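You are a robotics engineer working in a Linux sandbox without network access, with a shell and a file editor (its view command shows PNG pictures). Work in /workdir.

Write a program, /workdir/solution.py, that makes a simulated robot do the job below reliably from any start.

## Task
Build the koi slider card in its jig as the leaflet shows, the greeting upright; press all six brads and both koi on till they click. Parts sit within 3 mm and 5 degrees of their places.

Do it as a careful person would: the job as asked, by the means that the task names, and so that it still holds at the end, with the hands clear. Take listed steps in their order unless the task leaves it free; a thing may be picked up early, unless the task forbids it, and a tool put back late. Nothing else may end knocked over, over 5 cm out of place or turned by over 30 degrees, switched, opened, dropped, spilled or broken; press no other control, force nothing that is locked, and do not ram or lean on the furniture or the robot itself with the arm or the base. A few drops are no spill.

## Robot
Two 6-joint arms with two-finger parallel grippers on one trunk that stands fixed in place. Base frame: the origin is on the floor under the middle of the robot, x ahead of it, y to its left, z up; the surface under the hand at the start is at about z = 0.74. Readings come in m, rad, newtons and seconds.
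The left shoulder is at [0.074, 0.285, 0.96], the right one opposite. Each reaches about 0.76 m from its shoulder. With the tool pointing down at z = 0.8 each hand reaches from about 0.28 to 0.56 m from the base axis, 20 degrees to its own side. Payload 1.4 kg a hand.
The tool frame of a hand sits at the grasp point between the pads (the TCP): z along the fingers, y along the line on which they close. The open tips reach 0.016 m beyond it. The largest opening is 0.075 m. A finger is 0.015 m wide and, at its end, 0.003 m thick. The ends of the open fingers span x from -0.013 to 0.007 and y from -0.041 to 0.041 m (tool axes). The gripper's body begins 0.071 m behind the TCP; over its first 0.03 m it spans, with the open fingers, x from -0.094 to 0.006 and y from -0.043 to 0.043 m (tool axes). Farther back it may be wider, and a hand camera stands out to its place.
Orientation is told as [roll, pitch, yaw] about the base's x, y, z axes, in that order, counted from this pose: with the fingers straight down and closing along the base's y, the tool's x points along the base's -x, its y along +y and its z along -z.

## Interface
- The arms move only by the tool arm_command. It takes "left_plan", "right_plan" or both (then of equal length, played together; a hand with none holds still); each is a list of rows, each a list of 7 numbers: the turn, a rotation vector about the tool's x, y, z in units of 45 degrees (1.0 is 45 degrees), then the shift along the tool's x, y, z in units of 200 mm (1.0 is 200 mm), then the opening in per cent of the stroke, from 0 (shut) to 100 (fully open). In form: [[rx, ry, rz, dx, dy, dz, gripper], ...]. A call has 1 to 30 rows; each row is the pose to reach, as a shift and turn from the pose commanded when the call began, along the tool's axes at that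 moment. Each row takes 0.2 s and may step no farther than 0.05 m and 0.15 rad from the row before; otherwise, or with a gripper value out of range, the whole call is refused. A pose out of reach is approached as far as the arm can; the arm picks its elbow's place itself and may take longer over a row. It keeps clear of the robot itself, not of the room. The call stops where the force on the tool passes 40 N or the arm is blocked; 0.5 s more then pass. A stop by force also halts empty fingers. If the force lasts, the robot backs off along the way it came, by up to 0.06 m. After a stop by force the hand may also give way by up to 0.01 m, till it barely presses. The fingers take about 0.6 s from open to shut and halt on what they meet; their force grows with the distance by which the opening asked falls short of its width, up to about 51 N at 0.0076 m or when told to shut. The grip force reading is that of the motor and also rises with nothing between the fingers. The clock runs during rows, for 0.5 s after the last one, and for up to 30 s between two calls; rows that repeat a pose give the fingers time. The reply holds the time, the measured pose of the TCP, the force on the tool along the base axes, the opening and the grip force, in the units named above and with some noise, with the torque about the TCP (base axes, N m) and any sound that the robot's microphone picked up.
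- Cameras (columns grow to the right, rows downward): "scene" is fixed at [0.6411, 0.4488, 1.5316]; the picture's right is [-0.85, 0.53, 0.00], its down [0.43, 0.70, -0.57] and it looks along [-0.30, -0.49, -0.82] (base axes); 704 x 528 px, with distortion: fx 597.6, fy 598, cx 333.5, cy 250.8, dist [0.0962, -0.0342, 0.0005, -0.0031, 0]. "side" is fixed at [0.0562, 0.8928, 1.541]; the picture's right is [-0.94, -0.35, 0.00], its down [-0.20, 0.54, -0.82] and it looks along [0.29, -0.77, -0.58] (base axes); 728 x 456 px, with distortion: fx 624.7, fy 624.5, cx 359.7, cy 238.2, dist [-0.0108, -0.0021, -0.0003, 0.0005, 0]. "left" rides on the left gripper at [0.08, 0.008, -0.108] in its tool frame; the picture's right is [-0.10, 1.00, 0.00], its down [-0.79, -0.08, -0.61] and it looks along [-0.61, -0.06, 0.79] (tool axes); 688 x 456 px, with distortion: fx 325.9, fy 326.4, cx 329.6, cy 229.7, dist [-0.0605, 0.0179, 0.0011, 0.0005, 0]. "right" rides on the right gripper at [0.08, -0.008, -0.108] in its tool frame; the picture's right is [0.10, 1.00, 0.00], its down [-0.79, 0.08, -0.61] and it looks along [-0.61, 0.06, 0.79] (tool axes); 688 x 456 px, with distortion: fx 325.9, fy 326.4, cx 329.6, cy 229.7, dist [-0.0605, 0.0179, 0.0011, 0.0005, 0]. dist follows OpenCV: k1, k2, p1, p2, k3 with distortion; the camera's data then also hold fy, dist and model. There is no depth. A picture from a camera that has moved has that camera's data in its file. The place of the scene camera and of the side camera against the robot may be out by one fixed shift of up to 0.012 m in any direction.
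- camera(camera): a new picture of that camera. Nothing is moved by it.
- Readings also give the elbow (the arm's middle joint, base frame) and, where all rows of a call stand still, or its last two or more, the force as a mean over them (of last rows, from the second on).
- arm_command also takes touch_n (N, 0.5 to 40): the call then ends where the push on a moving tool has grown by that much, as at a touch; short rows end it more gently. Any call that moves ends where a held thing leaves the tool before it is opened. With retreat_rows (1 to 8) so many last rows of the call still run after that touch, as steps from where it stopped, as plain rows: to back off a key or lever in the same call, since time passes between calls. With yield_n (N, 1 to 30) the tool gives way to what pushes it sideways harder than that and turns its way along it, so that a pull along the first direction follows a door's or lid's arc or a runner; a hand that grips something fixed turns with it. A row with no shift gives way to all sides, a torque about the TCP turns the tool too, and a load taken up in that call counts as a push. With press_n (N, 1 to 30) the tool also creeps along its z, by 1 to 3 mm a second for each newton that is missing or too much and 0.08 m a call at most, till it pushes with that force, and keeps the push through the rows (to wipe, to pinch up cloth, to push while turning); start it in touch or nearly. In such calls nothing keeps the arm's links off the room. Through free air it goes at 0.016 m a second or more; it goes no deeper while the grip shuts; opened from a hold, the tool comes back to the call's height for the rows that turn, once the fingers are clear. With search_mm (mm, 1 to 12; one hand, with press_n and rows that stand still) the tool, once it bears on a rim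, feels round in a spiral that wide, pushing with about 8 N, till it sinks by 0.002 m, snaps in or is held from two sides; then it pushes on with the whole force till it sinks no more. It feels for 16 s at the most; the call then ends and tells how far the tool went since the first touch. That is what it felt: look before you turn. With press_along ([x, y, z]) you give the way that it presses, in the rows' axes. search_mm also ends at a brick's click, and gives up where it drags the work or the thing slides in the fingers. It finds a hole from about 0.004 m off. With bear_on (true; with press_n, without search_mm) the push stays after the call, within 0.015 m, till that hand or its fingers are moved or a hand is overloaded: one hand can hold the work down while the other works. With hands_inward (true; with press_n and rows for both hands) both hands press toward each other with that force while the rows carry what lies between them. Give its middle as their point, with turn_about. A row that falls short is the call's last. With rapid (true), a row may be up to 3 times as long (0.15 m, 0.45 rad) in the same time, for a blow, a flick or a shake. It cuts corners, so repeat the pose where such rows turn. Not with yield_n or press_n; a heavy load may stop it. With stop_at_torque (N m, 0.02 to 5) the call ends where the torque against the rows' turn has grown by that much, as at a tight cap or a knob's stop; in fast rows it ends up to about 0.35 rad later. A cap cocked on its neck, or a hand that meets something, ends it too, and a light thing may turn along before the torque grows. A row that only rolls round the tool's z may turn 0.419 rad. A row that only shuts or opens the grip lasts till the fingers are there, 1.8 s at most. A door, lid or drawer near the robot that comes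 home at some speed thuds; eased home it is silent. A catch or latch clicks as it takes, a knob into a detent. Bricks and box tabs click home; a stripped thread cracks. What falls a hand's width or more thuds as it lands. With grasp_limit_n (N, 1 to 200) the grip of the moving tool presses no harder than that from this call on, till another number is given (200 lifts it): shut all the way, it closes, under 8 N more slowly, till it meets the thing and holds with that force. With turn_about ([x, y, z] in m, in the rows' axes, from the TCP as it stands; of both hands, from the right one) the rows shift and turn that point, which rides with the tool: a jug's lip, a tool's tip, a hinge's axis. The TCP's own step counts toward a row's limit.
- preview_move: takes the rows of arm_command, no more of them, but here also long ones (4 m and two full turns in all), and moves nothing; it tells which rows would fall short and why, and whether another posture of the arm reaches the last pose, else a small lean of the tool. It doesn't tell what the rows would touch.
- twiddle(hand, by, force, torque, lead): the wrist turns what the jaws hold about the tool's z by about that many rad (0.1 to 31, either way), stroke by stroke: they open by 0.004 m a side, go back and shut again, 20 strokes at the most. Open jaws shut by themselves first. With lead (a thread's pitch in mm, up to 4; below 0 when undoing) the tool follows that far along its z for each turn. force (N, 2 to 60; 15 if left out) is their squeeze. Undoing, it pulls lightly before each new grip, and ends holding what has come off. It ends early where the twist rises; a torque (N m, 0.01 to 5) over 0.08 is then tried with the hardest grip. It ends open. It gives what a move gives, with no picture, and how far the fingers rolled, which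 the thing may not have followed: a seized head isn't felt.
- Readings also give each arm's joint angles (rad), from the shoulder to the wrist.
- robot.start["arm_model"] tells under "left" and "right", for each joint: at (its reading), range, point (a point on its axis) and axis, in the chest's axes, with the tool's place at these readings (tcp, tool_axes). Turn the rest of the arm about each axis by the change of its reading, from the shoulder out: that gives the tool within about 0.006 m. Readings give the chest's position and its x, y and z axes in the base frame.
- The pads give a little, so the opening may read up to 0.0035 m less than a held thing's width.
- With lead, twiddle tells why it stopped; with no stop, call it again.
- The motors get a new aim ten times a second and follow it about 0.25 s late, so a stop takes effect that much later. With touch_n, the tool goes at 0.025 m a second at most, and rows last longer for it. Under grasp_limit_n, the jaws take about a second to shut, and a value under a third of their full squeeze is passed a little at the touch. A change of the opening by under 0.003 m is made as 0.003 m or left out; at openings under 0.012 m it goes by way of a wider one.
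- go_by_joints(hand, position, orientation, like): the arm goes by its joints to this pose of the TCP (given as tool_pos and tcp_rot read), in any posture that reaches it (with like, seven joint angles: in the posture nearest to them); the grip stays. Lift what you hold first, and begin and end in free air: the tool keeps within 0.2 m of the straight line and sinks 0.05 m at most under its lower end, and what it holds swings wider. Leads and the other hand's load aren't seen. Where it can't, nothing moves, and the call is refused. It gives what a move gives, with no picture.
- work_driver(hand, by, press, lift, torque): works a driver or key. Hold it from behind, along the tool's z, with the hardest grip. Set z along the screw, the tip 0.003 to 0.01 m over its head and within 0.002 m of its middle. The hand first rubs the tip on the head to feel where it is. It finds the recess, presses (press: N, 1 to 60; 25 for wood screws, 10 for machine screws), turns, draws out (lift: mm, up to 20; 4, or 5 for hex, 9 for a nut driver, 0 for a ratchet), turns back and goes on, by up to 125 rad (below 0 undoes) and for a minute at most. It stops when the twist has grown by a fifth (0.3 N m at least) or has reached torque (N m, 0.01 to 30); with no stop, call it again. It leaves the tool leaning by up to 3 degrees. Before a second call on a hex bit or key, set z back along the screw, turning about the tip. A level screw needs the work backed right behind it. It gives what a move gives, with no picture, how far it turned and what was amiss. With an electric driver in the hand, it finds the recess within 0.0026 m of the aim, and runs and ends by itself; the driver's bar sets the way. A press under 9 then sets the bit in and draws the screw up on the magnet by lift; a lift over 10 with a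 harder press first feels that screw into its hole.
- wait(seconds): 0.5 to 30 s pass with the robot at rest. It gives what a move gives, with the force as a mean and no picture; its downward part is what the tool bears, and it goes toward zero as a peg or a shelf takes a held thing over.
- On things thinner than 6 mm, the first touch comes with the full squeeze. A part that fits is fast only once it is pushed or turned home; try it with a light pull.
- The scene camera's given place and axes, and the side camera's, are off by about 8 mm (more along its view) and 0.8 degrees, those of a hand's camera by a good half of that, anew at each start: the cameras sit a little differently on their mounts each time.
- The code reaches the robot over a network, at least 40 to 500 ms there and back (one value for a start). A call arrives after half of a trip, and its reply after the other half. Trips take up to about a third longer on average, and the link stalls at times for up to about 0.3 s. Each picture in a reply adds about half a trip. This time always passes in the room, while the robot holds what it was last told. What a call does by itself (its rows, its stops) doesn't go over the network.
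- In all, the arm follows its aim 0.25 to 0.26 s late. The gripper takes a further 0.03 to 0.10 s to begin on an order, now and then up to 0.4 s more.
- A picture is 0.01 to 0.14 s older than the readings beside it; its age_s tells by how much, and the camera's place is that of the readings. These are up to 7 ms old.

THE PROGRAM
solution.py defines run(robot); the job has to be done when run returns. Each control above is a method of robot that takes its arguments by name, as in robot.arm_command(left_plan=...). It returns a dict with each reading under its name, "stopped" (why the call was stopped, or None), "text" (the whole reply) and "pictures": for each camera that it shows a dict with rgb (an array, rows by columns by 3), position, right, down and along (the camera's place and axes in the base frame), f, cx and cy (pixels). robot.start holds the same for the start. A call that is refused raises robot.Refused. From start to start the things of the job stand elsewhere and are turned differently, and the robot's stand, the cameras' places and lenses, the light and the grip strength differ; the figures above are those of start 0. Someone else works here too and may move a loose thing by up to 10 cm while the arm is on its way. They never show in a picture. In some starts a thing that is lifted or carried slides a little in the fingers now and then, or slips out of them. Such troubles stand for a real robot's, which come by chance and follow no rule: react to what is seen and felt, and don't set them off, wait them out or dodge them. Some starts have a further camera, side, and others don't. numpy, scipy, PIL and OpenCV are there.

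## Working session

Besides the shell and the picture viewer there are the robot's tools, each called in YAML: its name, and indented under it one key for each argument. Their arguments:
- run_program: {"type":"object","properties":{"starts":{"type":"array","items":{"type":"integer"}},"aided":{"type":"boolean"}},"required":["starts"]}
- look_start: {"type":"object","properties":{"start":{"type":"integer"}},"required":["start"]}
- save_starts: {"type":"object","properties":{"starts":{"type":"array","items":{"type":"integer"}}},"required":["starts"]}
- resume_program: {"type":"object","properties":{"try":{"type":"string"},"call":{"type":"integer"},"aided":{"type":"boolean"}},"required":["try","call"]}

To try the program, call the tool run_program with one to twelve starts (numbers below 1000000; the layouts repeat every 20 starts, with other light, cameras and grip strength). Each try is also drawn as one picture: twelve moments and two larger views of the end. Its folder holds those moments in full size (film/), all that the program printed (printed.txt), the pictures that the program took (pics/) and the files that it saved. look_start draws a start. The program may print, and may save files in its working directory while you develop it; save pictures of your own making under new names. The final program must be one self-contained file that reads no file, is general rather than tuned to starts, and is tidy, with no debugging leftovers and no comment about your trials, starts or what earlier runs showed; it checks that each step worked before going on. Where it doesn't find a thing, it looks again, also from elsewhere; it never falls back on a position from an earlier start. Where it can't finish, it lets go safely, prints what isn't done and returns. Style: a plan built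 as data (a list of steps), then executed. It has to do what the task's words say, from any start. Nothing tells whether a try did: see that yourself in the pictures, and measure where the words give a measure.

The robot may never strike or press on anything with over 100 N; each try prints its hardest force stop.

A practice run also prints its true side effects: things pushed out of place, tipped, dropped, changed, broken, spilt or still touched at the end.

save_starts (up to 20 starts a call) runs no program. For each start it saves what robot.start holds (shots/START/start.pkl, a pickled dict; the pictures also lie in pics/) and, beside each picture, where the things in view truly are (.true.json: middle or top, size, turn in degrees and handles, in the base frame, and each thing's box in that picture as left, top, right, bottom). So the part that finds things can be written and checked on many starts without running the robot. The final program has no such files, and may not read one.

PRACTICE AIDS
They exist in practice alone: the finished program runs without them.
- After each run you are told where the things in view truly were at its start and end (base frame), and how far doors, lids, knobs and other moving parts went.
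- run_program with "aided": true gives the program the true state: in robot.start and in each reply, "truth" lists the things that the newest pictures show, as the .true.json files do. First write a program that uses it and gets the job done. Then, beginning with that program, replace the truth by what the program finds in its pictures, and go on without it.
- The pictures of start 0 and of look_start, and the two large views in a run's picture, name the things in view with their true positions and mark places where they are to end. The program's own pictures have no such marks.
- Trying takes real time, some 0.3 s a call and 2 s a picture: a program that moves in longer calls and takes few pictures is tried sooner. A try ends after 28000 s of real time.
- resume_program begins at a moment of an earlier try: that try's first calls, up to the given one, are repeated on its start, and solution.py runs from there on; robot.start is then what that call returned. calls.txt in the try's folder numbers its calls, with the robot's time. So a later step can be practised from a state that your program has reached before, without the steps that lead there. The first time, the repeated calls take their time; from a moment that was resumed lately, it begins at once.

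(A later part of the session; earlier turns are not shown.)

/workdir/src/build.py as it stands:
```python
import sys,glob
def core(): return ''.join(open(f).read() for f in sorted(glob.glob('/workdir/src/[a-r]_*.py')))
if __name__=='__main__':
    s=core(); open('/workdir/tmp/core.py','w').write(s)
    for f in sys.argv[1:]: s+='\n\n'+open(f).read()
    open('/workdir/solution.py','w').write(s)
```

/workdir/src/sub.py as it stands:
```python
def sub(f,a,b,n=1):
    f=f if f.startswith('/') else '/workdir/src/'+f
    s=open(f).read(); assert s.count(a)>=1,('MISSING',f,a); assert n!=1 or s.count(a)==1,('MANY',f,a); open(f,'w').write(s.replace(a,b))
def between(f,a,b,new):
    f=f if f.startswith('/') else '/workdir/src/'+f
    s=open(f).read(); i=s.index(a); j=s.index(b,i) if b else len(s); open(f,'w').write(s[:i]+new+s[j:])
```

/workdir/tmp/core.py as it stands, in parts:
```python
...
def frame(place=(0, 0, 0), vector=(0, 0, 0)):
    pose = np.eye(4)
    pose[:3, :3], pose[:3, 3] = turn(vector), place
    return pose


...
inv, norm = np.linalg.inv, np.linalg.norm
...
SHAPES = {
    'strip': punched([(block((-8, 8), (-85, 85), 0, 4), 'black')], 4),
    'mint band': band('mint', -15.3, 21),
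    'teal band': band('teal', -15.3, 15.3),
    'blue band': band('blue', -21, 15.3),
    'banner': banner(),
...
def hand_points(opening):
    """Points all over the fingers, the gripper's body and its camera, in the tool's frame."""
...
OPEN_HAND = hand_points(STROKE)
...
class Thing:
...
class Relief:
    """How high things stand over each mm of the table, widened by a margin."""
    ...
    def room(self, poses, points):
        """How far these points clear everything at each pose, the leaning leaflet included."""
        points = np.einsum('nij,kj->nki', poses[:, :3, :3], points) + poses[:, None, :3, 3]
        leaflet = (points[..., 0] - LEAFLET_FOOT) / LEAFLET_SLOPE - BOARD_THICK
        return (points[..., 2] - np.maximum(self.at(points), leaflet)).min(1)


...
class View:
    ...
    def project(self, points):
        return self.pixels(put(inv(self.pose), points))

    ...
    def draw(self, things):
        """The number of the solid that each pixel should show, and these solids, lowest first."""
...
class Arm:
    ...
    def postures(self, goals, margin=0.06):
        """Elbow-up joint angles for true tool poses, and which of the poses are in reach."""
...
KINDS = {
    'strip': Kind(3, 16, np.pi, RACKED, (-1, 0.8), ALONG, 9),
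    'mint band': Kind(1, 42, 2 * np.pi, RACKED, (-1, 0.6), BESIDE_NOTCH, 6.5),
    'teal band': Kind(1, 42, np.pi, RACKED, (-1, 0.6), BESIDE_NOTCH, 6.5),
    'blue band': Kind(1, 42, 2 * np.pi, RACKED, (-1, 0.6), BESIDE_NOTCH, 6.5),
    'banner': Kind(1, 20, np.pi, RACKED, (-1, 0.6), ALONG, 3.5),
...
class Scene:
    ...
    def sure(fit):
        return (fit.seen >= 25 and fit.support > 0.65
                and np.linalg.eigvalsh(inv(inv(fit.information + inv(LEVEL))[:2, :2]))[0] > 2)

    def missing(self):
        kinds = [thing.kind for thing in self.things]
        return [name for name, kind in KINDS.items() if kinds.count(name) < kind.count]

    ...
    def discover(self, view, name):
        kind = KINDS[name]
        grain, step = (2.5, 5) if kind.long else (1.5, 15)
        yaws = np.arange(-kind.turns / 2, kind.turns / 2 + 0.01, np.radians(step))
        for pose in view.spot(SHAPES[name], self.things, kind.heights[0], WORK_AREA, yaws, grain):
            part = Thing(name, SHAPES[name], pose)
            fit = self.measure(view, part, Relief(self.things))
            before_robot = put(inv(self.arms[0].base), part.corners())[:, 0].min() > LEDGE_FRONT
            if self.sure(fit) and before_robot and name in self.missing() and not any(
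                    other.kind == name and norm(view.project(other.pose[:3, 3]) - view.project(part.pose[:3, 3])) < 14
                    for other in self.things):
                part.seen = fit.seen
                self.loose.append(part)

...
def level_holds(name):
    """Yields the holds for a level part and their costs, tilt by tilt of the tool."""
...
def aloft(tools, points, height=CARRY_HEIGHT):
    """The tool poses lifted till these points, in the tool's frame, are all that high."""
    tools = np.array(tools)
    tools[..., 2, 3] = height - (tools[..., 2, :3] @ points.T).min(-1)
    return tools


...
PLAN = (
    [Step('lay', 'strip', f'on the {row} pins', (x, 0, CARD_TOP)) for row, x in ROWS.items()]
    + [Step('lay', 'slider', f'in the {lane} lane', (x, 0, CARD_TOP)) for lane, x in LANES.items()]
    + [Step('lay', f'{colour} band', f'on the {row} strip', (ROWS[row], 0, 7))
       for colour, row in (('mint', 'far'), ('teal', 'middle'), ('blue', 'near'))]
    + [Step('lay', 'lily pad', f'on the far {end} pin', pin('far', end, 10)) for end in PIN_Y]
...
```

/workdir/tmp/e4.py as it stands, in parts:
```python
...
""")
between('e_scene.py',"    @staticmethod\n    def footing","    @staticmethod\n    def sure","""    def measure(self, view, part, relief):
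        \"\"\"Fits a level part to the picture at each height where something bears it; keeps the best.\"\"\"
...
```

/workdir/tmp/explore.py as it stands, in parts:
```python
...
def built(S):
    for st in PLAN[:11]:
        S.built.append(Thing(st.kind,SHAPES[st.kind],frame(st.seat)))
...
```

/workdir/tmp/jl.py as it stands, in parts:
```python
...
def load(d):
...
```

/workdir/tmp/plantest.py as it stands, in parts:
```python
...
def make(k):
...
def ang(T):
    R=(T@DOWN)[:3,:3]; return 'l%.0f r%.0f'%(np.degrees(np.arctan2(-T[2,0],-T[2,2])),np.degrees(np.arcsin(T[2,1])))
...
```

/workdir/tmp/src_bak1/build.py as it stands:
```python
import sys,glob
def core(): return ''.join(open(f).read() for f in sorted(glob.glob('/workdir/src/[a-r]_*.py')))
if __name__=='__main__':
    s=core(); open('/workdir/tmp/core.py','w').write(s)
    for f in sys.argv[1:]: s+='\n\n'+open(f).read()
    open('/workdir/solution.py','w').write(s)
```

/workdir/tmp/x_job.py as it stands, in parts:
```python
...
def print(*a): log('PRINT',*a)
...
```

```bash
cd /workdir/src; cat c_view.py; cat ../tmp/plantest.py; cat ../tmp/x_job.py; cat resume.py; cat ../tmp/tr.sh ../tmp/brief.sh ../tmp/lg.sh
```

```text
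# ---------------------------------------------------------------- pictures

def colour_gap(a, b):
    """How far apart two colours are, squared; brightness counts for less than hue."""
    d = np.log(a + 12) - np.log(b + 12)
    mean = d.mean(-1)
    return ((d - mean[..., None]) ** 2).sum(-1) / 0.16 ** 2 + (mean / 0.5) ** 2


def warmth(colours):
    """Gold mirrors its surroundings and lies in its own shadow: only this ratio sets it off."""
    return np.log((colours[..., 0] + 4) / (colours[..., 2] + 4))


def stencil(solids, names, yaw, grain, half):
    """A turned shape from above: each cell holds the number of its colour among the names."""
    cells = np.zeros((2 * half + 1,) * 2, np.uint8)
    for corners, colour in sorted(solids, key=lambda solid: solid[0][:, 2].max()):
        if colour in names:
            flat = (put(frame(vector=(0, 0, yaw)), corners)[:, :2] / grain + half) * 16
            cv2.fillConvexPoly(cells, cv2.convexHull(flat.astype(np.int32)), names.index(colour) + 1, shift=4)
    return cells


@dataclass
class Fit:
    pose: np.ndarray
    information: np.ndarray
    seen: int
    support: float


class View:
    """A picture, freed of distortion, with its camera's pose in the board's frame."""
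    MARGIN, NEAR = 20, 15
    INDEPENDENT = 50             # neighbouring edge points err alike: no more than so many count

    def __init__(self, picture):
        self.focal = np.array([picture['f'], picture.get('fy', picture['f'])])
        self.centre = np.array([picture['cx'], picture['cy']]) + self.MARGIN
        lens = np.diag([*self.focal, 1.0])
        ideal = lens.copy()
        lens[:2, 2], ideal[:2, 2] = self.centre - self.MARGIN, self.centre
        rows, columns = picture['rgb'].shape[:2]
        u, v = cv2.initUndistortRectifyMap(
            lens, np.array(picture.get('dist', [0] * 5), float), None, ideal,
            (columns + 2 * self.MARGIN, rows + 2 * self.MARGIN), cv2.CV_32FC1)
        smooth = cv2.GaussianBlur(picture['rgb'].astype(np.float32), (0, 0), 0.7)
        self.image = cv2.remap(smooth, u, v, cv2.INTER_CUBIC, borderMode=cv2.BORDER_REPLICATE).clip(0)
        self.hidden = (u < 1) | (v < 1) | (u > columns - 2) | (v > rows - 2)
        self.pose = frame(np.array(picture['position']) * 1000, Rotation.from_matrix(
            np.array([picture['right'], picture['down'], picture['along']]).T).as_rotvec())

    def pixels(self, local):
        return local[..., :2] / np.maximum(local[..., 2:], 1) * self.focal + self.centre

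    def project(self, points):
        return self.pixels(put(inv(self.pose), points))

    def sample(self, layer, pixels, mode=cv2.INTER_NEAREST):
        pixels = pixels.astype(np.float32)
        return cv2.remap(layer, pixels[..., 0], pixels[..., 1], mode, borderMode=cv2.BORDER_REPLICATE)

    def outline(self, local):
        """The corners on the outline of a convex solid, all in the camera's frame."""
        front = local[:, 2] > self.NEAR
        if not front.any():
            return local[:0]
        if not front.all():
            a, b = local[front][:, None], local[~front][None]
            cut = a + (b - a) * (a[..., 2:] - self.NEAR) / (a[..., 2:] - b[..., 2:])
            local = np.vstack([local[front], cut.reshape(-1, 3)])
        return local[cv2.convexHull(self.pixels(local).astype(np.float32), returnPoints=False)[:, 0]]

    def draw(self, things):
        """The number of the solid that each pixel should show, and these solids, lowest first."""
        solids = [(put(thing.pose, corners), colour, thing)
                  for thing in things for corners, colour in thing.solids]
        solids.sort(key=lambda solid: solid[0][:, 2].max())
        numbers, drawn, to_camera = np.zeros(self.hidden.shape, np.uint8), [], inv(self.pose)
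        for corners, colour, thing in solids:
            outline = self.outline(put(to_camera, corners))
            if len(outline) > 2:
                drawn.append((outline, colour, thing))
                cv2.fillConvexPoly(numbers, (self.pixels(outline) * 16).astype(np.int32), len(drawn), shift=4)
        colours = np.array([COLOURS['any']] + [COLOURS[solid[1]] for solid in drawn], np.float32)
        return numbers, drawn, colours

    def hide(self, thing):
        self.hidden |= cv2.dilate(self.draw([thing])[0], np.ones((5, 5))) > 0

    def balance(self, things):
        """Scales the colours so that the board has its known colour."""
        numbers, _, colours = self.draw(things)
        wood = (colours == COLOURS['wood']).all(1)[numbers] & ~self.hidden
        if wood.sum() > 3000:
            self.image *= np.float32(COLOURS['wood']) / np.median(self.image[wood], 0)

    def edges(self, things, wanted):
        """Points on the visible outlines of the wanted things, their normals and the colours within and without."""
        numbers, drawn, colours = self.draw(things)
        points, normals, own = [np.zeros((0, 3))], [np.zeros((0, 2))], []
        for number, (a, _, thing) in enumerate(drawn, 1):
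            if thing in wanted:
                b = np.roll(a, -1, 0)
                length = norm(b - a, axis=1)
                counts = length / np.clip(length / 8, 1 if len(wanted) == 1 else 2, 5)
                ends = np.cumsum(counts)
                at = np.arange(0.5, ends[-1])
                k = np.searchsorted(ends, at)
                points.append(b[k] - (b - a)[k] * ((ends[k] - at) / counts[k])[:, None])
                along = (self.pixels(b) - self.pixels(a))[k]
                normals.append(along[:, ::-1] * (1, -1) / norm(along, axis=1)[:, None])
                own += [number] * len(k)
        points, normals, own = np.vstack(points), np.vstack(normals), np.array(own, int)
        if not len(own):
            return points, normals, points, points
        probes = self.pixels(points)[:, None] + normals[:, None] * np.array([-3, -1.5, 2, 3.5])[:, None]
        there = self.sample(numbers, probes)
        inner, outer = colours[own], colours[there[:, 2]]
        plain = there[:, 2] == there[:, 3]
        keep = ((there[:, 0] == own) & (there[:, 1] == own) & (there[:, 2:].max(1) < own)
                & (plain | (len(wanted) == 1)) & (colour_gap(inner, outer) > 1.5) & (norm(points, axis=1) < 520)
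                & ~self.sample(self.hidden.view(np.uint8), probes).any(1))
        outer[~plain] = COLOURS['any']
        return put(self.pose, points[keep]), normals[keep], inner[keep], outer[keep]

    def seek(self, pixels, normals, inner, outer, reach):
        """How far along its normal each edge lies in the picture; nan where there is none."""
        along = np.arange(-reach - 3, reach + 3.01, 0.5)
        profile = self.sample(self.image, pixels[:, None] + normals[:, None] * along[:, None],
                              cv2.INTER_CUBIC).clip(0)
        unit = inner / norm(inner, axis=1)[:, None]
        hue = outer - unit * (outer * unit).sum(1)[:, None]
        by_hue = (norm(hue, axis=1) > 25) & (np.minimum(inner.sum(1), outer.sum(1)) > 200)
        shadowed = profile[:, abs(along - 1) < 3].sum(2).min(1) < 0.55 * np.minimum(inner.sum(1), outer.sum(1))
        hue -= 0.2 * unit * (norm(hue, axis=1) * shadowed)[:, None]
        way = np.where(by_hue[:, None], hue, outer - inner)
        change, along = (profile[:, 2:] - profile[:, :-2])[:, 4:-4], along[5:-5]
        known = [(side != COLOURS['any']).any(1)[:, None] for side in (inner, outer)]
        slope = np.where(known[0] & known[1], np.einsum('ijk,ik->ij', change, way / (norm(way, axis=1)[:, None] + 1e-6)),
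                         norm(change, axis=2))
        unlike = (colour_gap(profile[:, :-10], inner[:, None]) * known[0]
                  + colour_gap(profile[:, 10:], outer[:, None]) * known[1])
        gold = (inner == COLOURS['gold']).all(1)
        warm = warmth(profile[gold]).clip(None, 1.45)
        slope[gold] = 60 * (warm[:, :-2] - warm[:, 2:])[:, 4:-4]
        unlike[gold] = 40 * ((1.1 - warm[:, :-10]).clip(0) ** 2 + (warm[:, 10:] - 0.9).clip(0) ** 2)
        score = slope * np.exp(-0.15 * unlike - 0.5 * (along / reach) ** 2)
        peak = (slope[:, 1:-1] >= slope[:, :-2]) & (slope[:, 1:-1] > slope[:, 2:])
        k, i = (score[:, 1:-1] * peak).argmax(1) + 1, np.arange(len(pixels))
        before, at, after = slope[i, k - 1], slope[i, k], slope[i, k + 1]
        offset = along[k] + 0.25 * (before - after) / np.minimum(before - 2 * at + after, -1e-6)
        return np.where(peak[i, k - 1] & (score[i, k] > 2), offset, np.nan)

    def fit(self, things, wanted, mover, doubt, reaches, prior=None):
        """Moves the mover (a thing or this view) till the wanted things' edges match the picture."""
        prior = mover.pose if prior is None else prior
        weight, sign = inv(doubt), -1 if mover is self else 1
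        fit = Fit(mover.pose, np.zeros((6, 6)), 0, 0.0)
        for reach in reaches:
            points, normals, inner, outer = self.edges(things, wanted)
            if len(points) < 6:
                return Fit(mover.pose, np.zeros((6, 6)), len(points), 0.0)
            pixels = self.project(points)
            offset = self.seek(pixels, normals, inner, outer, reach)
            found = ~np.isnan(offset)
            normals, goal = normals[found], (pixels + normals * offset[:, None])[found]
            own = put(inv(mover.pose), points[found])
            for scale in np.geomspace(reach / 2, max(reach / 6, 0.5), 5):
                where = points[found] if mover is self else put(mover.pose, own)
                local = put(inv(self.pose), where)
                error = ((self.pixels(local) - goal) * normals).sum(1)
                flat = normals * self.focal / local[:, 2:]
                slope = np.c_[flat, -(flat * local[:, :2]).sum(1) / local[:, 2]] @ self.pose[:3, :3].T
                slope = sign * np.c_[slope, np.cross(where - mover.pose[:3, 3], slope)]
                trust = 1 / (1 + (error / scale) ** 2) / (2 * scale) ** 2 / (1 + len(error) / self.INDEPENDENT)
                # Blur may swell or shrink an outline as a whole; that tells nothing of the pose.
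                weighted = (slope - trust @ slope / (trust.sum() + 3)).T * trust
                information = weighted @ slope
                step = np.linalg.solve(information + weight, weight @ gap(mover.pose, prior) - weighted @ error)
                mover.pose = moved(mover.pose, step)
            matched = np.abs(error) < 1.2 * np.maximum(1, 120 / local[:, 2])
            fit = Fit(mover.pose, information, len(points), matched.sum() / len(points))
        return fit

    def shows_brad(self, pose):
        core = put(pose, lathe([(4, 3), (4, 8)]))
        return (warmth(self.sample(self.image, self.project(core)[None])) > 1).mean() > 0.3

    def brads(self, known):
        """Yields each patch of gold that is the size of a brad and none of the known things: its place and outline."""
        gold = cv2.morphologyEx(np.uint8(warmth(self.image) > 1), cv2.MORPH_OPEN, np.ones((3, 3)))
        numbers, drawn, _ = self.draw(known)
        explained = np.array([False] + [thing.kind in ('brad', 'koi') for _, _, thing in drawn])[numbers]
        rim = cv2.morphologyEx(np.uint8(numbers > 0), cv2.MORPH_GRADIENT, np.ones((7, 7)))
        _, _, sizes, middles = cv2.connectedComponentsWithStats(gold)
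        for middle in middles[1:][sizes[1:, 4] > 40]:
            ray = self.pose[:3, :3] @ (*(middle - self.centre) / self.focal, 1)
            depth = -self.pose[2, 3] / ray[2]
            if 50 < depth < 400 and not explained[int(middle[1]), int(middle[0])]:
                outline = self.tangents(middle, depth / self.focal[0], rim)
                if outline:
                    yield self.pose[:3, 3] + depth * ray, outline

    def tangents(self, middle, grain, rim):
        """Planes that touch the patch of gold round this pixel: their normals, offsets and weights; or None.

        Those on the board's rim count for little, as it may cut the patch off.
        """
        grid = np.arange(-14, 14.1, 0.2)
        pixels = middle + np.stack(np.meshgrid(grid, grid), -1) / grain
        colours = self.sample(self.image, pixels, cv2.INTER_CUBIC).clip(0)
        gold = warmth(colours) > 1
        labels = cv2.connectedComponents(np.uint8(gold))[1]
        blob = gold & (labels == np.bincount(labels[45:-45, 45:-45].ravel(), gold[45:-45, 45:-45].ravel()).argmax())
        unclear = self.sample(self.hidden.view(np.uint8), pixels) > 0
        unclear[[0, -1]] = unclear[:, [0, -1]] = True
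        if not 80 < blob.sum() * 0.2 ** 2 < 380 or unclear[cv2.dilate(np.uint8(blob), np.ones((7, 7))) > 0].any():
            return None
        red, green, _ = np.median(colours[blob], 0)
        if red > 1.65 * green:
            return None
        ways = ring(1)
        touches = pixels[blob][(pixels[blob] @ ways.T).argmax(0)]
        normals = np.c_[ways, -((touches - self.centre) / self.focal * ways).sum(1)] @ self.pose[:3, :3].T
        normals /= norm(normals, axis=1)[:, None]
        own = 0.7 * grain + 3.0 * self.sample(rim, touches[None])[0]
        doubt = np.diag(own ** 2) + 0.5 ** 2 * normals @ normals.T + grain ** 2
        return normals, normals @ self.pose[:3, 3], inv(np.linalg.cholesky(doubt))

    def reading_way(self, pose):
        """Above 0 if the gaps between the banner's words lie as this pose has it, below 0 if the other way round."""
        ys = np.arange(-60, 60.1, 0.5)
        pixels = self.project(put(pose, np.stack(np.broadcast_arrays(np.linspace(-3, 3, 13), ys[:, None], 3), -1)))
        if self.sample(self.hidden.view(np.uint8), pixels).any():
            return 0.0
        light = np.log(self.sample(self.image, pixels, cv2.INTER_LINEAR).mean((1, 2)) + 1)
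        spaces = np.convolve(light, np.ones(7) / 7, 'same') - np.convolve(light, np.ones(25) / 25, 'same')
        places = np.multiply.outer((1, -1), WORD_GAPS)[:, None] + np.arange(-4, 4.1, 0.5)[:, None]
        forward, backward = np.interp(places, ys, spaces).mean(2).max(1)
        return forward - backward

    def plan_view(self, area, height, grain):
        """A grid on a level plane: its x and y, its pixels, their colours and which are in sight."""
        xs, ys = (np.arange(low, high, grain) for low, high in area)
        pixels = self.project(np.stack(np.broadcast_arrays(xs, ys[:, None], height), -1))
        return (xs, ys, pixels, self.sample(self.image, pixels, cv2.INTER_LINEAR),
                self.sample(self.hidden.view(np.uint8), pixels) == 0)

    def find_card(self, area, yaws):
        """How well and where the bare card matches best, whatever the light."""
        def hues(colours):
            logs = np.log(np.float32(colours) + 12)
            return logs - 0.7 * logs.mean(-1, keepdims=True)
        xs, ys, _, seen, visible = self.plan_view(area, CARD_TOP, 3)
        seen[~visible] = np.median(seen[visible], 0) if visible.any() else 0
        names, half, hits = ['white', 'mint', 'teal', 'blue', 'amber'], 42, []
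        palette = hues([COLOURS[name] for name in ['wood'] + names])
        for yaw in yaws:
            score = cv2.matchTemplate(hues(seen), palette[stencil(card(), names, yaw, 3, half)], cv2.TM_CCOEFF_NORMED)
            _, best, _, (i, j) = cv2.minMaxLoc(score * visible[half:-half, half:-half])
            hits.append((best, frame((xs[i + half], ys[j + half], 0), (0, 0, yaw))))
        return max(hits, key=lambda hit: hit[0])

    def spot(self, solids, known, height, area, yaws, grain):
        """Poses at which a level shape explains the picture better than the known things, best first."""
        corners = np.vstack([corners for corners, _ in solids])
        xs, ys, pixels, seen, visible = self.plan_view(area, height + corners[:, 2].mean(), grain)
        numbers, _, colours = self.draw(known)
        expected = colours[self.sample(numbers, pixels)]
        unexplained = np.minimum(colour_gap(seen, expected), 8)
        names = list(dict.fromkeys(colour for _, colour in solids if colour not in ('any', 'shade', 'peach')))
        evidence = []
        for colour in np.float32([COLOURS[name] for name in names]):
            gain = unexplained - np.minimum(colour_gap(seen, colour), 8)
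            evidence.append(np.clip(gain / np.clip(colour_gap(expected, colour), 1.5, 5), -1, 1) * visible)
        half, scores = int((norm(corners[:, :2], axis=1).max() + 8) / grain), []
        for yaw in yaws:
            shape = stencil(solids, names, yaw, grain, half)
            inner, outer = (cv2.dilate(shape, np.ones((2 * int(mm / grain) + 1,) * 2)) > 0 for mm in (3, 7))
            around = np.float32(outer & ~inner)
            score = -cv2.filter2D(evidence[0].clip(0), -1, around / around.sum())
            for number, layer in enumerate(evidence, 1):
                score += cv2.filter2D(layer, -1, np.float32(shape == number) / np.count_nonzero(shape))
            scores.append(score)
        best, which = np.max(scores, 0), np.argmax(scores, 0)
        peaks = np.argwhere((best == cv2.dilate(best, np.ones((int(14 / grain),) * 2))) & (best > 0.25))
        return [frame((xs[i], ys[j], height), (0, 0, yaws[which[j, i]]))
                for j, i in sorted(peaks, key=lambda peak: -best[tuple(peak)])[:10]]

import sys,pickle,json,glob,time,os
from core import *
import core
OFFS={0:(0,0),1:(0,150),2:(-100,0),3:(100,0),4:(50,50),5:(0,50),6:(100,150),7:(0,50),8:(50,50),9:(50,200),10:(50,150),11:(50,0),12:(0,100),13:(0,200),14:(-50,0),15:(-50,0),16:(50,100),17:(0,200),18:(-50,0),19:(0,150)}
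def truth(k):
    T={}
    for f in glob.glob(f'../shots/{k}/pics/*.true.json'):
        for t in json.load(open(f))['things']: T[(t['name'],tuple(t['centre']))]=t
    return list(T.values())
def make(k):
    class R: pass
    r=R(); r.start=pickle.load(open(f'../shots/{k}/start.pkl','rb')); S=Job(r)
    c=np.array([487+OFFS[k][0],-55+OFFS[k][1],749.])
    for a in S.arms: a.stand=frame(-c)
    def add(n,x,y,z): S.loose.append(Thing(n,SHAPES[n],frame((x,y,z))))
    if os.path.exists(f'found_{k}.pkl'):
        S.loose=[Thing(n,SHAPES[n],p) for n,p in pickle.load(open(f'found_{k}.pkl','rb'))]; return S
    for x in (-24,24,72): add('strip',x,-245,10)
    for n,x in (('banner',-160),('teal band',-90),('mint band',-15),('blue band',60)): add(n,x,245,10)
    for y in (-190,-290): add('koi',-90,y,8); add('lily pad',-160,y,10)
    for t in truth(k):
        for n in ('slider','brad'):
            if n in t['name']: p=np.array(t['centre'])*1000-c; add(n,p[0],p[1],0 if p[2]>2 else -9)
    return S
def ang(T):
    R=(T@DOWN)[:3,:3]; return 'l%.0f r%.0f'%(np.degrees(np.arctan2(-T[2,0],-T[2,2])),np.degrees(np.arcsin(T[2,1])))
def desc(m):
    a,b=m.part.pose@m.hold,m.seat@m.hold; q,_=m.arm.postures([a,b],0)
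    return '%s%s%s c%.1f y%.0f %s%s e%.0f/%.0f'%(m.part.kind[:4],m.arm.side[0].upper(),'' if m.final else '>(%.0f,%.0f t%.0f)'%(*m.seat[:2,3],np.degrees(tilt(m.seat))),m.cost,m.hold[1,3],ang(a),'' if ang(a)==ang(b) else '/'+ang(b),*(100*q[:,2]))
if __name__=='__main__':
  for k in eval(sys.argv[1]):
    S=make(k); out=[]; t=time.time()
    for st in PLAN[:19]:
      for _ in range(5):
        parts=[p for p in S.loose if p.kind==st.kind]
        if not parts: break
        m=next_move(S,parts,frame(st.seat))
        if m is None: out.append(st.kind+' NONE '+str(parts[0].pose[:3,3].round())); p=parts[0]
        else: out.append(desc(m)); p=m.part; S.working=m.arm
        if m is None or m.final: S.loose.remove(p); p.pose=frame(st.seat); S.built.append(p); break
        p.pose=m.seat
        if p.kind=='brad':
            if tilt(p.pose)<0.6: p.pose=frame((*m.seat[:2,3],0))
            elif 1.4<tilt(p.pose)<2:
                z=p.pose[:3,2]; R=turn(np.array([-z[1],z[0],0])/norm(z[:2])*np.pi/2); p.pose=p.pose.copy(); p.pose[:3,:3]=R; p.pose[2,3]=7
    print(k,'%.0fs'%(time.time()-t),' | '.join(out),flush=True)
OFF=None
def tru(part):
    if not REC.truth: return ''
    global OFF
    if OFF is None:
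        c=[t for t in REC.start['truth'] if 'banner' in t['name']] or None
        if c is None: return ''
        OFF=np.array(c[0]['centre'])*1000-(-160,245,11.5)
    key={'strip':'strip','mint band':'mint','teal band':'teal','blue band':'blue'}.get(part.kind,part.kind)
    c=part.corners(); loc=put(inv(part.pose),c); mid=put(part.pose,(loc.min(0)+loc.max(0))/2)
    ts=[t for t in REC.truth if key in t['name']]
    if not ts: return ''
    t=min(ts,key=lambda t:norm(np.array(t['centre'])*1000-OFF-mid)); d=np.array(t['centre'])*1000-OFF-mid
    return '' if norm(d)>30 else 'TRUE-est %s %s'%(f6(d),'y%.0f t%.0f'%(t.get('yaw',0),t.get('tilt',0)))
def wrap(cls,name,after,before=None):
    f=getattr(cls,name)
    def g(self,*a,**k):
        b=before(self,*a,**k) if before else None
        r=f(self,*a,**k); after(self,r,b,*a,**k); return r
    setattr(cls,name,g)
DEPTH=[0]
def _b(self,*a,**k): DEPTH[0]+=1
def _a(self,r,b,view): DEPTH[0]-=1; log('  update missing',self.missing())
wrap(Scene,'update',_a,_b)
def _a(self,r,b,part,step): DEPTH[0]-=1; log('  located',r,part.kind,p6(part.pose),tru(part))
wrap(Job,'locate',_a,_b)
def _a(self,r,b,view,part,doubt,reaches):
    if not DEPTH[0]: log('  fit',part.kind,'seen',r.seen,'sup %.2f'%r.support,p6(part.pose),'moved',f6(gap(b,part.pose)),tru(part))
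wrap(Scene,'fit_part',_a,lambda s,v,p,d,r:p.pose)
wrap(Arm,'lower',lambda s,r,b,g,*a,**k:log('  lower left %.1f'%r,'calls',REC.n-b,'miss',f6(gap(s.tool,g)),'lag %.1f'%gap(s.command,s.reading)[2],'Fz',s.push),lambda *a,**k:REC.n)
wrap(Arm,'press',lambda s,r,b,p,f:log('  press',f,'F',s.reply[s.side+'_force'],'tool',p6(s.tool@DOWN),'w %.1f'%s.width))
wrap(Arm,'grip',lambda s,r,b,o,**k:log('  grip',o,'width %.1f'%s.width,'force',s.reply[s.side+'_grasp_force']))
_cm=next_move
def next_move(scene,parts,seats,*a,**k):
    t=time.process_time(); m=_cm(scene,parts,seats,*a,**k)
    if m is None: log('=== no move',parts[0].kind)
    else: log('===',m.part.kind,m.arm.side,'at',p6(m.part.pose),'final' if m.final else 'RELAY','cost %.2f'%m.cost,'grip',p6(m.part.pose@m.hold@DOWN),'seat',p6(m.seat),'release',p6(m.seat@m.hold@DOWN),'%.1fs'%(time.process_time()-t))
    return m
_init=Job.__init__
def _i(self,robot):
    global S
    S=self; _init(self,robot)
Job.__init__=_i
def _a(s,r,b,*a):
    for t in s.loose if not a else []: log('   known',t.kind,p6(t.pose),t.seen,tru(t))
wrap(Scene,'survey',_a)
STATES={}
class _P(pickle.Pickler):
    def persistent_id(s,o):
        if isinstance(o,Recorder): return 'robot'
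        if isinstance(o,type) and o.__name__ in('Job','Arm','Thing','Move'): return o.__name__
    def reducer_override(s,o):
        if type(o).__name__ in('Job','Arm','Thing','Move'): return (copyreg._reconstructor,(type(o),object,None),o.__dict__)
        return NotImplemented
class _U(pickle.Unpickler):
    def persistent_load(s,p): return REC if p=='robot' else globals()[p]
import io,copyreg,zlib,base64
def _b(self,step):
    keep=[a.reply for a in self.arms]
    for a in self.arms: a.reply={k:v for k,v in a.reply.items() if k not in('pictures','truth')}
    b=io.BytesIO(); _P(b).dump((self,OFF)); STATES[PLAN.index(step)]=(REC.n,b.getvalue()); log('##### step',PLAN.index(step),step.kind,step.where)
    for a,r in zip(self.arms,keep): a.reply=r
    if type(REC.r).__name__!='Replay': pickle.dump(STATES,open('states.pkl','wb'))
wrap(Job,'do',lambda *a:None,_b)
def resumed(robot):
    global S,OFF
    S,OFF=_U(io.BytesIO(zlib.decompress(base64.b64decode(BLOB)))).load()
    for t in S.things[1:]: t.solids=SHAPES[t.kind]
    pass
    for step in PLAN[FIRST:LAST]:
        if not S.do(step): print('not done',step); break
_print=print
def print(*a): log('PRINT',*a)
_run=run
def run(robot): dev(robot,resumed if 'BLOB' in globals() else _run)

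import sys,pickle,zlib,base64,os
d,k=sys.argv[1],int(sys.argv[2]); last=int(sys.argv[3]) if len(sys.argv)>3 else 99; first=int(sys.argv[4]) if len(sys.argv)>4 else k
n,b=pickle.load(open(f'/workdir/runs/{d}/states.pkl','rb'))[k]
total=len([l for l in open(f'/workdir/runs/{d}/calls.txt') if l.split() and l.split()[0].rstrip(':.').isdigit()]); own=len(pickle.load(open(f'/workdir/runs/{d}/rec.pkl','rb'))[1]) if os.path.exists(f'/workdir/runs/{d}/rec.pkl') else total
open('/workdir/tmp/x_blob.py','w').write(f"FIRST,LAST={first},{last}\nBLOB={base64.b64encode(zlib.compress(b))!r}\n")
os.system('cd /workdir/src; python3 build.py ../tmp/dev.py ../tmp/x_job.py ../tmp/x_blob.py '+' '.join(sys.argv[5:])); print('resume at call',n+total-own,total,own)
#!/bin/bash
# tr.sh RUN : troubles of all starts of a run
for d in /workdir/runs/$1_start*; do echo "-- $(basename $d) $(grep -c 'not done' $d/log.txt) left; $(tail -1 $d/log.txt)"; grep -E "PRINT|Traceback|Error|no move" $d/log.txt | grep -v "not done" | sed 's/PRINT //; s/the commanded pose.*//; s/(stopped in row//; s/ was stopped//' | uniq -f1 | cut -c1-${2:-130} | head -${3:-14}; done
#!/bin/bash
# brief.sh DIR : steps, moves, troubles
grep -E "#####|===|PRINT|Traceback|Error|>> .*(stop|reach|thud|left the)|cpu" /workdir/runs/$1/log.txt | cut -c1-${2:-200}
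#!/bin/bash
# lg.sh DIR from to [all]
awk -v a=$2 -v b=$3 '$1>=a && $1<=b' /workdir/runs/$1/log.txt | { [ -n "$4" ] && cat || grep -v "stops so far: [0-9]*\(, the hardest at [0-9]* N\)\?$\| cam \|update missing\|grip 75\|PRINT"; } | sed 's/  */ /g; s/the commanded pose.*//; s/ moved / mv /; s/TRUE-est/T/' | cut -c1-150
```

```bash
cd /workdir/src; cp -r /workdir/src /workdir/tmp/src_bak2; cat > /tmp/e1.py <<'E'
from sub import *
sub('e_scene.py','''            if self.sure(fit) and before_robot and name in self.missing() and not any(
                    other.kind == name and norm(view.project(other.pose[:3, 3]) - view.project(part.pose[:3, 3])) < 14
                    for other in self.things):
''','''            twins = view.draw([other for other in self.things if other.kind == name])[0] > 0
            if self.sure(fit) and before_robot and name in self.missing() and twins[view.draw([part])[0] > 0].mean() < 0.4:
''')
E
PYTHONPATH=. python3 /tmp/e1.py; python3 build.py; cd ../tmp; OMP_NUM_THREADS=1 python3 - <<'E'
import pickle,numpy as np
from core import *
for k in (3,6):
    L=pickle.load(open(f'found_{k}.pkl','rb'))
    print(k)
    for n,p in L: print('  ',n,p[:3,3].round(),np.degrees(Rotation.from_matrix(p[:3,:3]).as_rotvec()).round())
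E
```

```text
3
   mint band [-14. 245.  10.] [ 0.  0. -0.]
   teal band [-91. 246.  10.] [0. 0. 0.]
   blue band [ 61. 245.  10.] [ 0.  0. -0.]
   banner [-160.  245.   10.] [ 0.  0. -0.]
   slider [-117.  -40.    0.] [-0. -0. -0.]
   slider [-117.   40.   -0.] [-0.  0.  0.]
   brad [101. -39.  -2.] [69. 69. 69.]
   brad [-208.   43.    0.] [0. 0. 0.]
   brad [-190.   71.    0.] [0. 0. 0.]
   brad [ 98. 110.   0.] [0. 0. 0.]
   brad [-224.  -32.   -9.] [0. 0. 0.]
   brad [-221. -105.   -9.] [0. 0. 0.]
   strip [ -24. -246.   10.] [-0. -0.  0.]
   strip [  25. -245.   10.] [-0. -0.  0.]
   strip [ -25. -256.   14.] [ 0. -0. -0.]
   lily pad [-160. -291.   10.] [ 0. -0.  0.]
   lily pad [-160. -190.   10.] [ 0. -0. -0.]
   koi [ -91. -291.    8.] [ 0. -0.  1.]
   koi [ -90. -191.    8.] [-0. -0.  0.]
6
   brad [-128.   46.    0.] [0. 0. 0.]
   mint band [-15. 247.  10.] [ 0.  0. -0.]
   teal band [-90. 245.  10.] [ 0.  0. -0.]
   blue band [ 61. 245.  10.] [ 0. -0. -0.]
   banner [-161.  246.   10.] [ 0. -0.  0.]
   brad [-223.  282.   -9.] [0. 0. 0.]
   slider [-117.  -40.   -0.] [-0.  0.  0.]
   slider [-114.  122.   -0.] [-0.  0.  0.]
   brad [ 72. 122.   0.] [0. 0. 0.]
   brad [ 109. -134.   -9.] [0. 0. 0.]
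   brad [-228. -100.    2.] [180.   0.   0.]
   brad [-143. -119.    0.] [0. 0. 0.]
   strip [  25. -245.   10.] [0. 0. 0.]
   strip [ -24. -246.   10.] [ 0. -0.  0.]
   strip [  73. -245.   10.] [0. 0. 0.]
   lily pad [-160. -290.   10.] [0. 0. 0.]
   lily pad [-161. -191.   10.] [-0. -0. -0.]
   koi [ -91. -291.    8.] [-0. -0.  0.]
   koi [ -90. -190.    8.] [-0. -0.  0.]
```

```bash
cd /workdir/tmp; cat t8.py; echo ------; cat t9.py; echo -----; cat dev.py | head -80
```

```text
from t6 import *
import core
def best(S,name,pose,seat,drop,label):
    part=Thing(name,SHAPES[name],pose); S.loose=[t for t in S.loose if t.kind!=name]+[part]
    m=carry(S,[part],seat,drop); print(label,m and desc(m),flush=True)
S=make(6)
for st in PLAN[:5]: S.built.append(Thing(st.kind,SHAPES[st.kind],frame(st.seat)))
S.loose=[t for t in S.loose if t.kind not in('strip','slider')]
seat=frame(PLAN[5].seat)
for t in (4,7,10): best(S,'mint band',frame((-15,246,10)),[raised(seat@frame(vector=(0,np.radians(-t),0)),8*np.radians(t))],6.5,'tilt %d'%t)
ot=core.tilts
core.tilts=lambda a,b,c: ot(5,3,15)
best(S,'mint band',frame((-15,246,10)),[seat],6.5,'fine')
core.tilts=ot
S=make(3)
for st in PLAN[:5]: S.built.append(Thing(st.kind,SHAPES[st.kind],frame(st.seat)))
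S.loose=[t for t in S.loose if t.kind not in('strip','slider')]
for p in ((-140,-35,0),(20,-225,10)):
  for t in (0,7,10): best(S,'mint band',frame(p),[raised(seat@frame(vector=(0,np.radians(-t),0)),8*np.radians(t))],6.5,'3 %s tilt %d'%(p,t))
------
from t6 import *
import core
def sweep(k,tl,stops):
    S=make(k)
    for st in PLAN[:5]: S.built.append(Thing(st.kind,SHAPES[st.kind],frame(st.seat)))
    S.loose=[t for t in S.loose if t.kind not in('strip','slider','mint band')]
    seat=raised(frame(PLAN[5].seat)@frame(vector=(0,np.radians(-tl),0)),8*np.radians(tl)); rel=Relief(S.things,1); pts=np.vstack([hand_points(42+m) for m in (0,5)]); rows={}
    p8=np.vstack([hand_points(42+m) for m in (0,8)]); arm=S.arms[k==3]
    for floor,ways,wc in level_holds('mint band'):
        T=seat@ways; drop=np.clip(0.5-rel.room(T,pts),0,None); T2=T.copy(); T2[:,2,3]+=drop
        ok=arm.may_reach(T)&(drop<9)
        if ok.any():
            q,re=arm.postures(T2[ok],0); q2,re2=arm.postures(aloft(T2[ok],OPEN_HAND),0)
            for w,d,a,r,b,r2,c in zip(ways[ok],drop[ok],q,re,q2,re2,wc[ok]):
                if r and r2 and b[2]>0.66:
                    P=np.array([frame(s)@w for s in stops]); qq,rr=arm.postures(P,0.0)
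                    s=' '.join('[room %.1f %s j6 %.2f e%.2f]'%(ro,'ok' if x and m else 'NO',j[5],j[2]) for ro,x,j,m in zip(rel.room(P,p8),rr,qq,arm.may_reach(P)))
                    key=ang(w); v=(round(b[2],2),round(w[1,3]),round(d,1),s)
                    if key not in rows or v[0]>rows[key][0]+0.005: rows[key]=v
    print('layout',k,'tilt',tl)
    for key,v in rows.items(): print('  ',key,*v)
sweep(3,10,[(20,-225,10),(-20,-225,10)]); sweep(6,10,[(-15,246,10),(-15,225,10)])
-----
import pickle, time, os, builtins
np.set_printoptions(precision=2,suppress=True,linewidth=170)
LOG=[]; T0=time.time()
def log(*a):
    LOG.append('%3d '%REC.n+' '.join(str(x) for x in a))
class Recorder:
    def __init__(s,robot):
        s.r=robot; s.start=robot.start; s.Refused=robot.Refused; s.calls=[]; s.n=0; s.truth=robot.start.get('truth')
    def __getattr__(s,name):
        def f(**kw):
            s.n+=1; rep=getattr(s.r,name)(**kw)
            lite=dict(rep)
            if 'pictures' in rep: lite['pictures']={k:{a:b for a,b in v.items() if a!='rgb'} for k,v in rep['pictures'].items()}
            if rep.get('truth'): s.truth=rep['truth']
            s.calls.append((name,kw,lite))
            extra=[l for l in rep['text'].split('\n') if not l.startswith(('left_','right_','time','chest','left joints','right joints','head pan'))]
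            if name!='camera' and extra: log('   >>',' | '.join(extra)[:300])
            return rep
        return f
def fs(v): return '['+' '.join('%g'%(x+0) for x in np.round(v,1))+']'
def f6(d): return fs(np.asarray(d)*([1,1,1,1e3,1e3,1e3] if len(d)==6 else 1))
def p6(T): return fs(np.r_[T[:3,3],np.degrees(Rotation.from_matrix(T[:3,:3]).as_euler('xyz'))])
_learn=Arm.learn
def learn(self,fit):
    before=self.modelled(self.angles[None],self.faults)[0][0]; b2=self.tool; _learn(self,fit)
    log('cam',self.side,'seen',fit.seen,'sup %.2f'%fit.support,'model err',f6(gap(before,self.tool)),'local err',f6(gap(b2,self.tool)[:3]))
Arm.learn=learn
_run=globals().get('run')
def dev(robot,body):
    global REC
    REC=Recorder(robot)
    try: body(REC)
    except Exception:
        import traceback; log(traceback.format_exc()); print('EXC',traceback.format_exc()[-300:])
    finally:
        log('cpu %.0f real %.0f'%(time.process_time(),time.time()-T0))
        if not type(robot).__name__=='Replay':
            pickle.dump(({k:v for k,v in robot.start.items()},REC.calls),open('rec.pkl','wb')); open('log.txt','w').write('\n'.join(LOG)+'\n')
```

```bash
cd /workdir/tmp; OMP_NUM_THREADS=1 python3 - <<'E'
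import pickle,numpy as np
from core import *
L=pickle.load(open('found_3.pkl','rb'))
L=[(n,frame((72,-245,10)) if n=='strip' and p[2,3]>13 else p) for n,p in L]
pickle.dump(L,open('found_3.pkl','wb'))
E
(OMP_NUM_THREADS=1 python3 plantest.py '[3]' & OMP_NUM_THREADS=1 python3 plantest.py '[6]'; wait) | sed 's/ | /\n/g'; cat t6.py
```

```text
3 91s striR c2.8 y15 l-30 r18 e133/81
striR c2.0 y19 l-10 r12 e92/89
strip NONE [  72. -245.   10.]
slidR c1.0 y-7 l-30 r12 e98/88
slidR c0.4 y5 l-30 r0 e103/89
mint band NONE [-14. 245.  10.]
tealR c2.5 y-68 l40 r-6 e90/98
blue band NONE [ 61. 245.  10.]
lilyR c1.7 y-2 l50 r0 e265/105
lilyR c1.0 y-1 l30 r0/l30 r-0 e228/87
bannR c1.4 y-8 l40 r0 e87/107
bradL c1.2 y6 l40 r0 e215/89
bradR c0.9 y-4 l30 r0 e186/87
bradR c1.0 y-2 l40 r0 e245/111
bradR c1.0 y0 l40 r0 e258/157
bradL>(-175,245 t0) c1.8 y2 l50 r0/l50 r-0 e92/265
bradL c0.4 y-4 l-20 r0 e125/92
brad NONE [101. -39.  -2.]
koi NONE [ -91. -291.    8.]
koiR c0.5 y-11 l-30 r0/l-30 r-0 e140/90
6 130s striL c3.5 y68 l40 r18 e98/106
striR c3.5 y-68 l40 r-18 e121/104
strip NONE [  73. -245.   10.]
slidL c0.7 y3 l30 r-0 e177/99
slidL c0.3 y-7 l-30 r-0 e116/94
mint band NONE [-15. 247.  10.]
tealL c1.8 y-24 l-20 r-6 e151/83
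blue band NONE [ 61. 245.  10.]
lilyL c0.8 y1 l30 r-0 e127/99
lilyL c1.7 y9 l50 r0/l50 r-0 e139/92
bannL c0.7 y-19 l-10 r-0/l-10 r0 e182/95
bradL c0.6 y4 l30 r0 e163/99
bradL c1.0 y-2 l40 r0 e273/90
bradL c0.3 y1 l20 r0 e179/97
bradL c1.0 y2 l40 r0 e120/128
bradL>(-175,35 t100) c5.1 y4 l-35 r0/l45 r-0 e161/239
bradL>(-175,35 t28) c1.2 y0 l-15 r-0/l47 r-0 e103/251
bradL c0.1 y-0 l-0 r0 e149/105
brad NONE [ 109. -134.   -9.]
koiL c3.4 y6 l50 r6 e130/74
koiR>(-175,35 t0) c0.8 y-8 l20 r-6 e163/96
koiL c0.5 y3 l-30 r-0/l-30 r0 e200/94
from plantest import *
def feas(S,name,pose,seat,drop):
    part=Thing(name,SHAPES[name],pose); oth=[t for t in S.things if not (t.kind==name and norm(gap(t.pose,pose)[:3])<5)]
    rel=(Relief(oth,1),Relief(oth+[S.arms[0].ledge()],4)); out={}
    for arm in S.arms:
        g=set();p=set();both=[]
        for floor,ways,wc in level_holds(name):
            key=ang(ways[0]); a=grip_costs(arm,part,pose@ways,rel); b=release_costs(arm,seat@ways,rel[0],KINDS[name].width,drop)
            if (a<np.inf).any(): g.add(key)
            if (b<np.inf).any(): p.add((round(b.min(),1),key,round(ways[b.argmin()][1,3])))
            if (a+b<np.inf).any(): both.append((round((a+b).min(),1),key))
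        print(' ',arm.side,'pick',len(g),sorted(g)[:6],'\n     seat',len(p),[(float(a),b,c) for a,b,c in sorted(p)[:7]],'\n     both',[(float(a),b) for a,b in sorted(both)[:3]])
if __name__=='__main__':
  S=make(3); S.built.append(Thing('strip',SHAPES['strip'],frame(PLAN[0].seat)))
  for x in (-24,24):
    print('strip',x); feas(S,'strip',frame((x,-245,10)),frame(PLAN[1].seat),9)
  S=make(6)
  for st in PLAN[:5]: S.built.append(Thing(st.kind,SHAPES[st.kind],frame(st.seat)))
  S.loose=[t for t in S.loose if t.kind not in('strip','slider')]
  print('mint 6'); feas(S,'mint band',frame((-15,246,10)),frame(PLAN[5].seat),6.5)
```

look_start:
  start: 3

```text
time: 0.0
left_tool_pos: [0.2889, 0.4205, 0.959]
left_tcp_rot: [0.013, 0.0, 0.002]
left_force: [1.3, 0.3, 0.1]
left_moment: [0.02, 0.0, 0.0]
left_width: 0.075
left_grasp_force: 0.0
left_joint angles: [-0.41, 0.099, 0.0, 1.805, 1.234, 1.581, -0.408]
left_elbow: [0.1021, 0.318, 1.2231]
right_tool_pos: [0.2263, -0.4983, 1.0223]
right_tcp_rot: [-0.01, 0.002, -0.002]
right_force: [-0.7, 0.5, 0.0]
right_moment: [0.0, 0.01, -0.04]
right_width: 0.075
right_grasp_force: 0.2
right_joint angles: [-0.75, 0.07, 0.0, 1.585, 1.48, 1.58, -0.749]
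right_elbow: [0.088, -0.3259, 1.2229]
chest position: [-0.0001, -0.0, 0.96]
chest axes: [[1.0, 0.0, 0.0], [0.0, 1.0, 0.0], [0.0, 0.0, 1.0]]
pictures: runs/040_start3/pics/000_scene.png, runs/040_start3/pics/000_right.png, runs/040_start3/pics/000_left.png, runs/040_start3/pics/000_side.png
```

View /workdir/runs/040_start3/pics/000_scene.png

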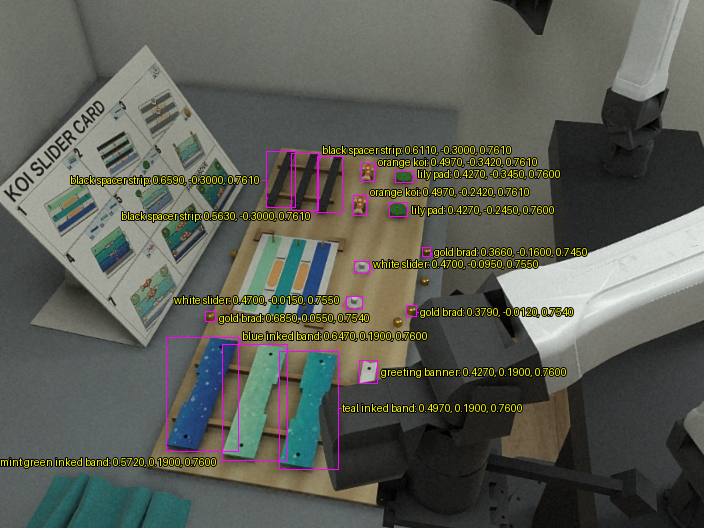

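```bash
cd /workdir/tmp; cat > t10.py <<'E'
from t6 import *
import core, dataclasses
def sweep(k,tips):
    S=make(k)
    for st in PLAN[:17]: S.built.append(Thing(st.kind,SHAPES[st.kind],frame(st.seat)))
    S.loose=[]
    KINDS['koi']=dataclasses.replace(KINDS['koi'],tips=tips)
    seat=frame(PLAN[17].seat); rel=Relief(S.things,1); pts=np.vstack([hand_points(23.6+m) for m in (0,5)]); rows={}
    arm=S.arms[k==3]
    for floor,ways,wc in level_holds('koi'):
        T=seat@ways; room=rel.room(T,pts)
        ok=(room>-1.0)
        if ok.any():
            q,re=arm.postures(T[ok],0); q2,re2=arm.postures(aloft(T[ok],OPEN_HAND),0)
            for w,d,a,r,b,r2,c in zip(ways[ok],room[ok],q,re,q2,re2,wc[ok]):
                if r and r2 and b[2]>0.62: print(k,ang(w),'rank',round(c,1),'room %.1f'%d,'e %.2f %.2f'%(a[2],b[2]),'j6 %.2f'%a[5])
ot=core.tilts
core.tilts=lambda a,b,c: ot(10,3,21)
sweep(3,(5,6.5)); sweep(6,(5,6.5))
E
OMP_NUM_THREADS=1 python3 t10.py
```

```text
3 l-30 r9 rank 0.0 room 1.0 e 0.74 0.71 j6 1.80
3 l-30 r9 rank 1.0 room 2.5 e 0.74 0.71 j6 1.80
3 l-20 r12 rank 0.0 room -0.3 e 0.83 0.78 j6 1.84
3 l-20 r12 rank 1.0 room 1.2 e 0.83 0.78 j6 1.84
3 l-10 r15 rank 1.0 room -0.3 e 0.87 0.81 j6 1.88
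3 l-30 r12 rank 0.0 room -0.5 e 0.89 0.86 j6 1.80
3 l-30 r12 rank 1.0 room 1.0 e 0.89 0.86 j6 1.80
3 l-20 r15 rank 1.0 room -0.3 e 0.96 0.93 j6 1.84
3 l-30 r15 rank 1.0 room -0.4 e 1.00 0.98 j6 1.80
3 l30 r-12 rank 0.0 room -0.4 e 0.74 0.65 j6 -1.19
3 l30 r-12 rank 1.0 room 1.1 e 0.74 0.65 j6 -1.19
3 l30 r-15 rank 1.0 room -0.4 e 0.90 0.84 j6 -1.19
3 l40 r-9 rank 0.0 room 0.7 e 0.73 0.67 j6 -1.21
3 l40 r-9 rank 1.0 room 2.2 e 0.73 0.67 j6 -1.21
3 l40 r-12 rank 0.0 room -0.7 e 0.90 0.84 j6 -1.21
3 l40 r-12 rank 1.0 room 0.8 e 0.90 0.84 j6 -1.21
3 l40 r-15 rank 1.0 room -0.7 e 1.02 0.98 j6 -1.21
3 l50 r-6 rank 0.0 room 1.9 e 0.69 0.64 j6 -1.22
3 l50 r-6 rank 1.0 room 3.4 e 0.69 0.64 j6 -1.22
3 l50 r-9 rank 0.0 room 0.4 e 0.86 0.82 j6 -1.22
3 l50 r-9 rank 1.0 room 1.9 e 0.86 0.82 j6 -1.22
3 l50 r-12 rank 1.0 room 0.4 e 0.99 0.95 j6 -1.22
6 l-20 r-9 rank 0.0 room 1.1 e 0.75 0.70 j6 1.78
6 l-20 r-9 rank 1.0 room 2.6 e 0.75 0.70 j6 1.78
6 l-10 r-12 rank 0.0 room -0.3 e 0.83 0.76 j6 1.82
6 l-10 r-12 rank 1.0 room 1.2 e 0.82 0.76 j6 1.82
6 l-30 r-9 rank 0.0 room 1.0 e 0.80 0.77 j6 1.74
6 l-30 r-9 rank 1.0 room 2.5 e 0.80 0.77 j6 1.74
6 l-0 r-15 rank 1.0 room -0.3 e 0.85 0.78 j6 1.88
6 l-20 r-12 rank 0.0 room -0.3 e 0.91 0.86 j6 1.78
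6 l-20 r-12 rank 1.0 room 1.2 e 0.91 0.86 j6 1.78
6 l-40 r-9 rank 0.0 room 0.1 e 0.79 0.78 j6 1.71
6 l-40 r-9 rank 1.0 room 1.6 e 0.79 0.78 j6 1.71
6 l-10 r-15 rank 1.0 room -0.3 e 0.97 0.92 j6 1.82
6 l-30 r-12 rank 0.0 room -0.5 e 0.93 0.91 j6 1.74
6 l-30 r-12 rank 1.0 room 1.0 e 0.93 0.91 j6 1.74
6 l-20 r-15 rank 1.0 room -0.3 e 1.03 1.00 j6 1.78
6 l-30 r-15 rank 1.0 room -0.4 e 1.04 1.02 j6 1.74
6 l20 r15 rank 1.0 room -0.3 e 0.86 0.78 j6 -1.21
6 l30 r12 rank 0.0 room -0.4 e 0.86 0.79 j6 -1.25
6 l30 r12 rank 1.0 room 1.1 e 0.86 0.79 j6 -1.25
6 l30 r15 rank 1.0 room -0.4 e 1.00 0.94 j6 -1.25
6 l40 r9 rank 0.0 room 0.7 e 0.82 0.76 j6 -1.27
6 l40 r9 rank 1.0 room 2.2 e 0.82 0.76 j6 -1.27
6 l40 r12 rank 0.0 room -0.7 e 0.97 0.92 j6 -1.28
6 l40 r12 rank 1.0 room 0.8 e 0.96 0.92 j6 -1.28
6 l40 r15 rank 1.0 room -0.7 e 1.09 1.04 j6 -1.28
6 l50 r6 rank 0.0 room 1.9 e 0.74 0.69 j6 -1.30
6 l50 r6 rank 1.0 room 3.4 e 0.74 0.69 j6 -1.30
6 l50 r9 rank 0.0 room 0.4 e 0.90 0.86 j6 -1.30
6 l50 r9 rank 1.0 room 1.9 e 0.89 0.86 j6 -1.30
6 l50 r12 rank 1.0 room 0.4 e 1.02 0.99 j6 -1.30
```

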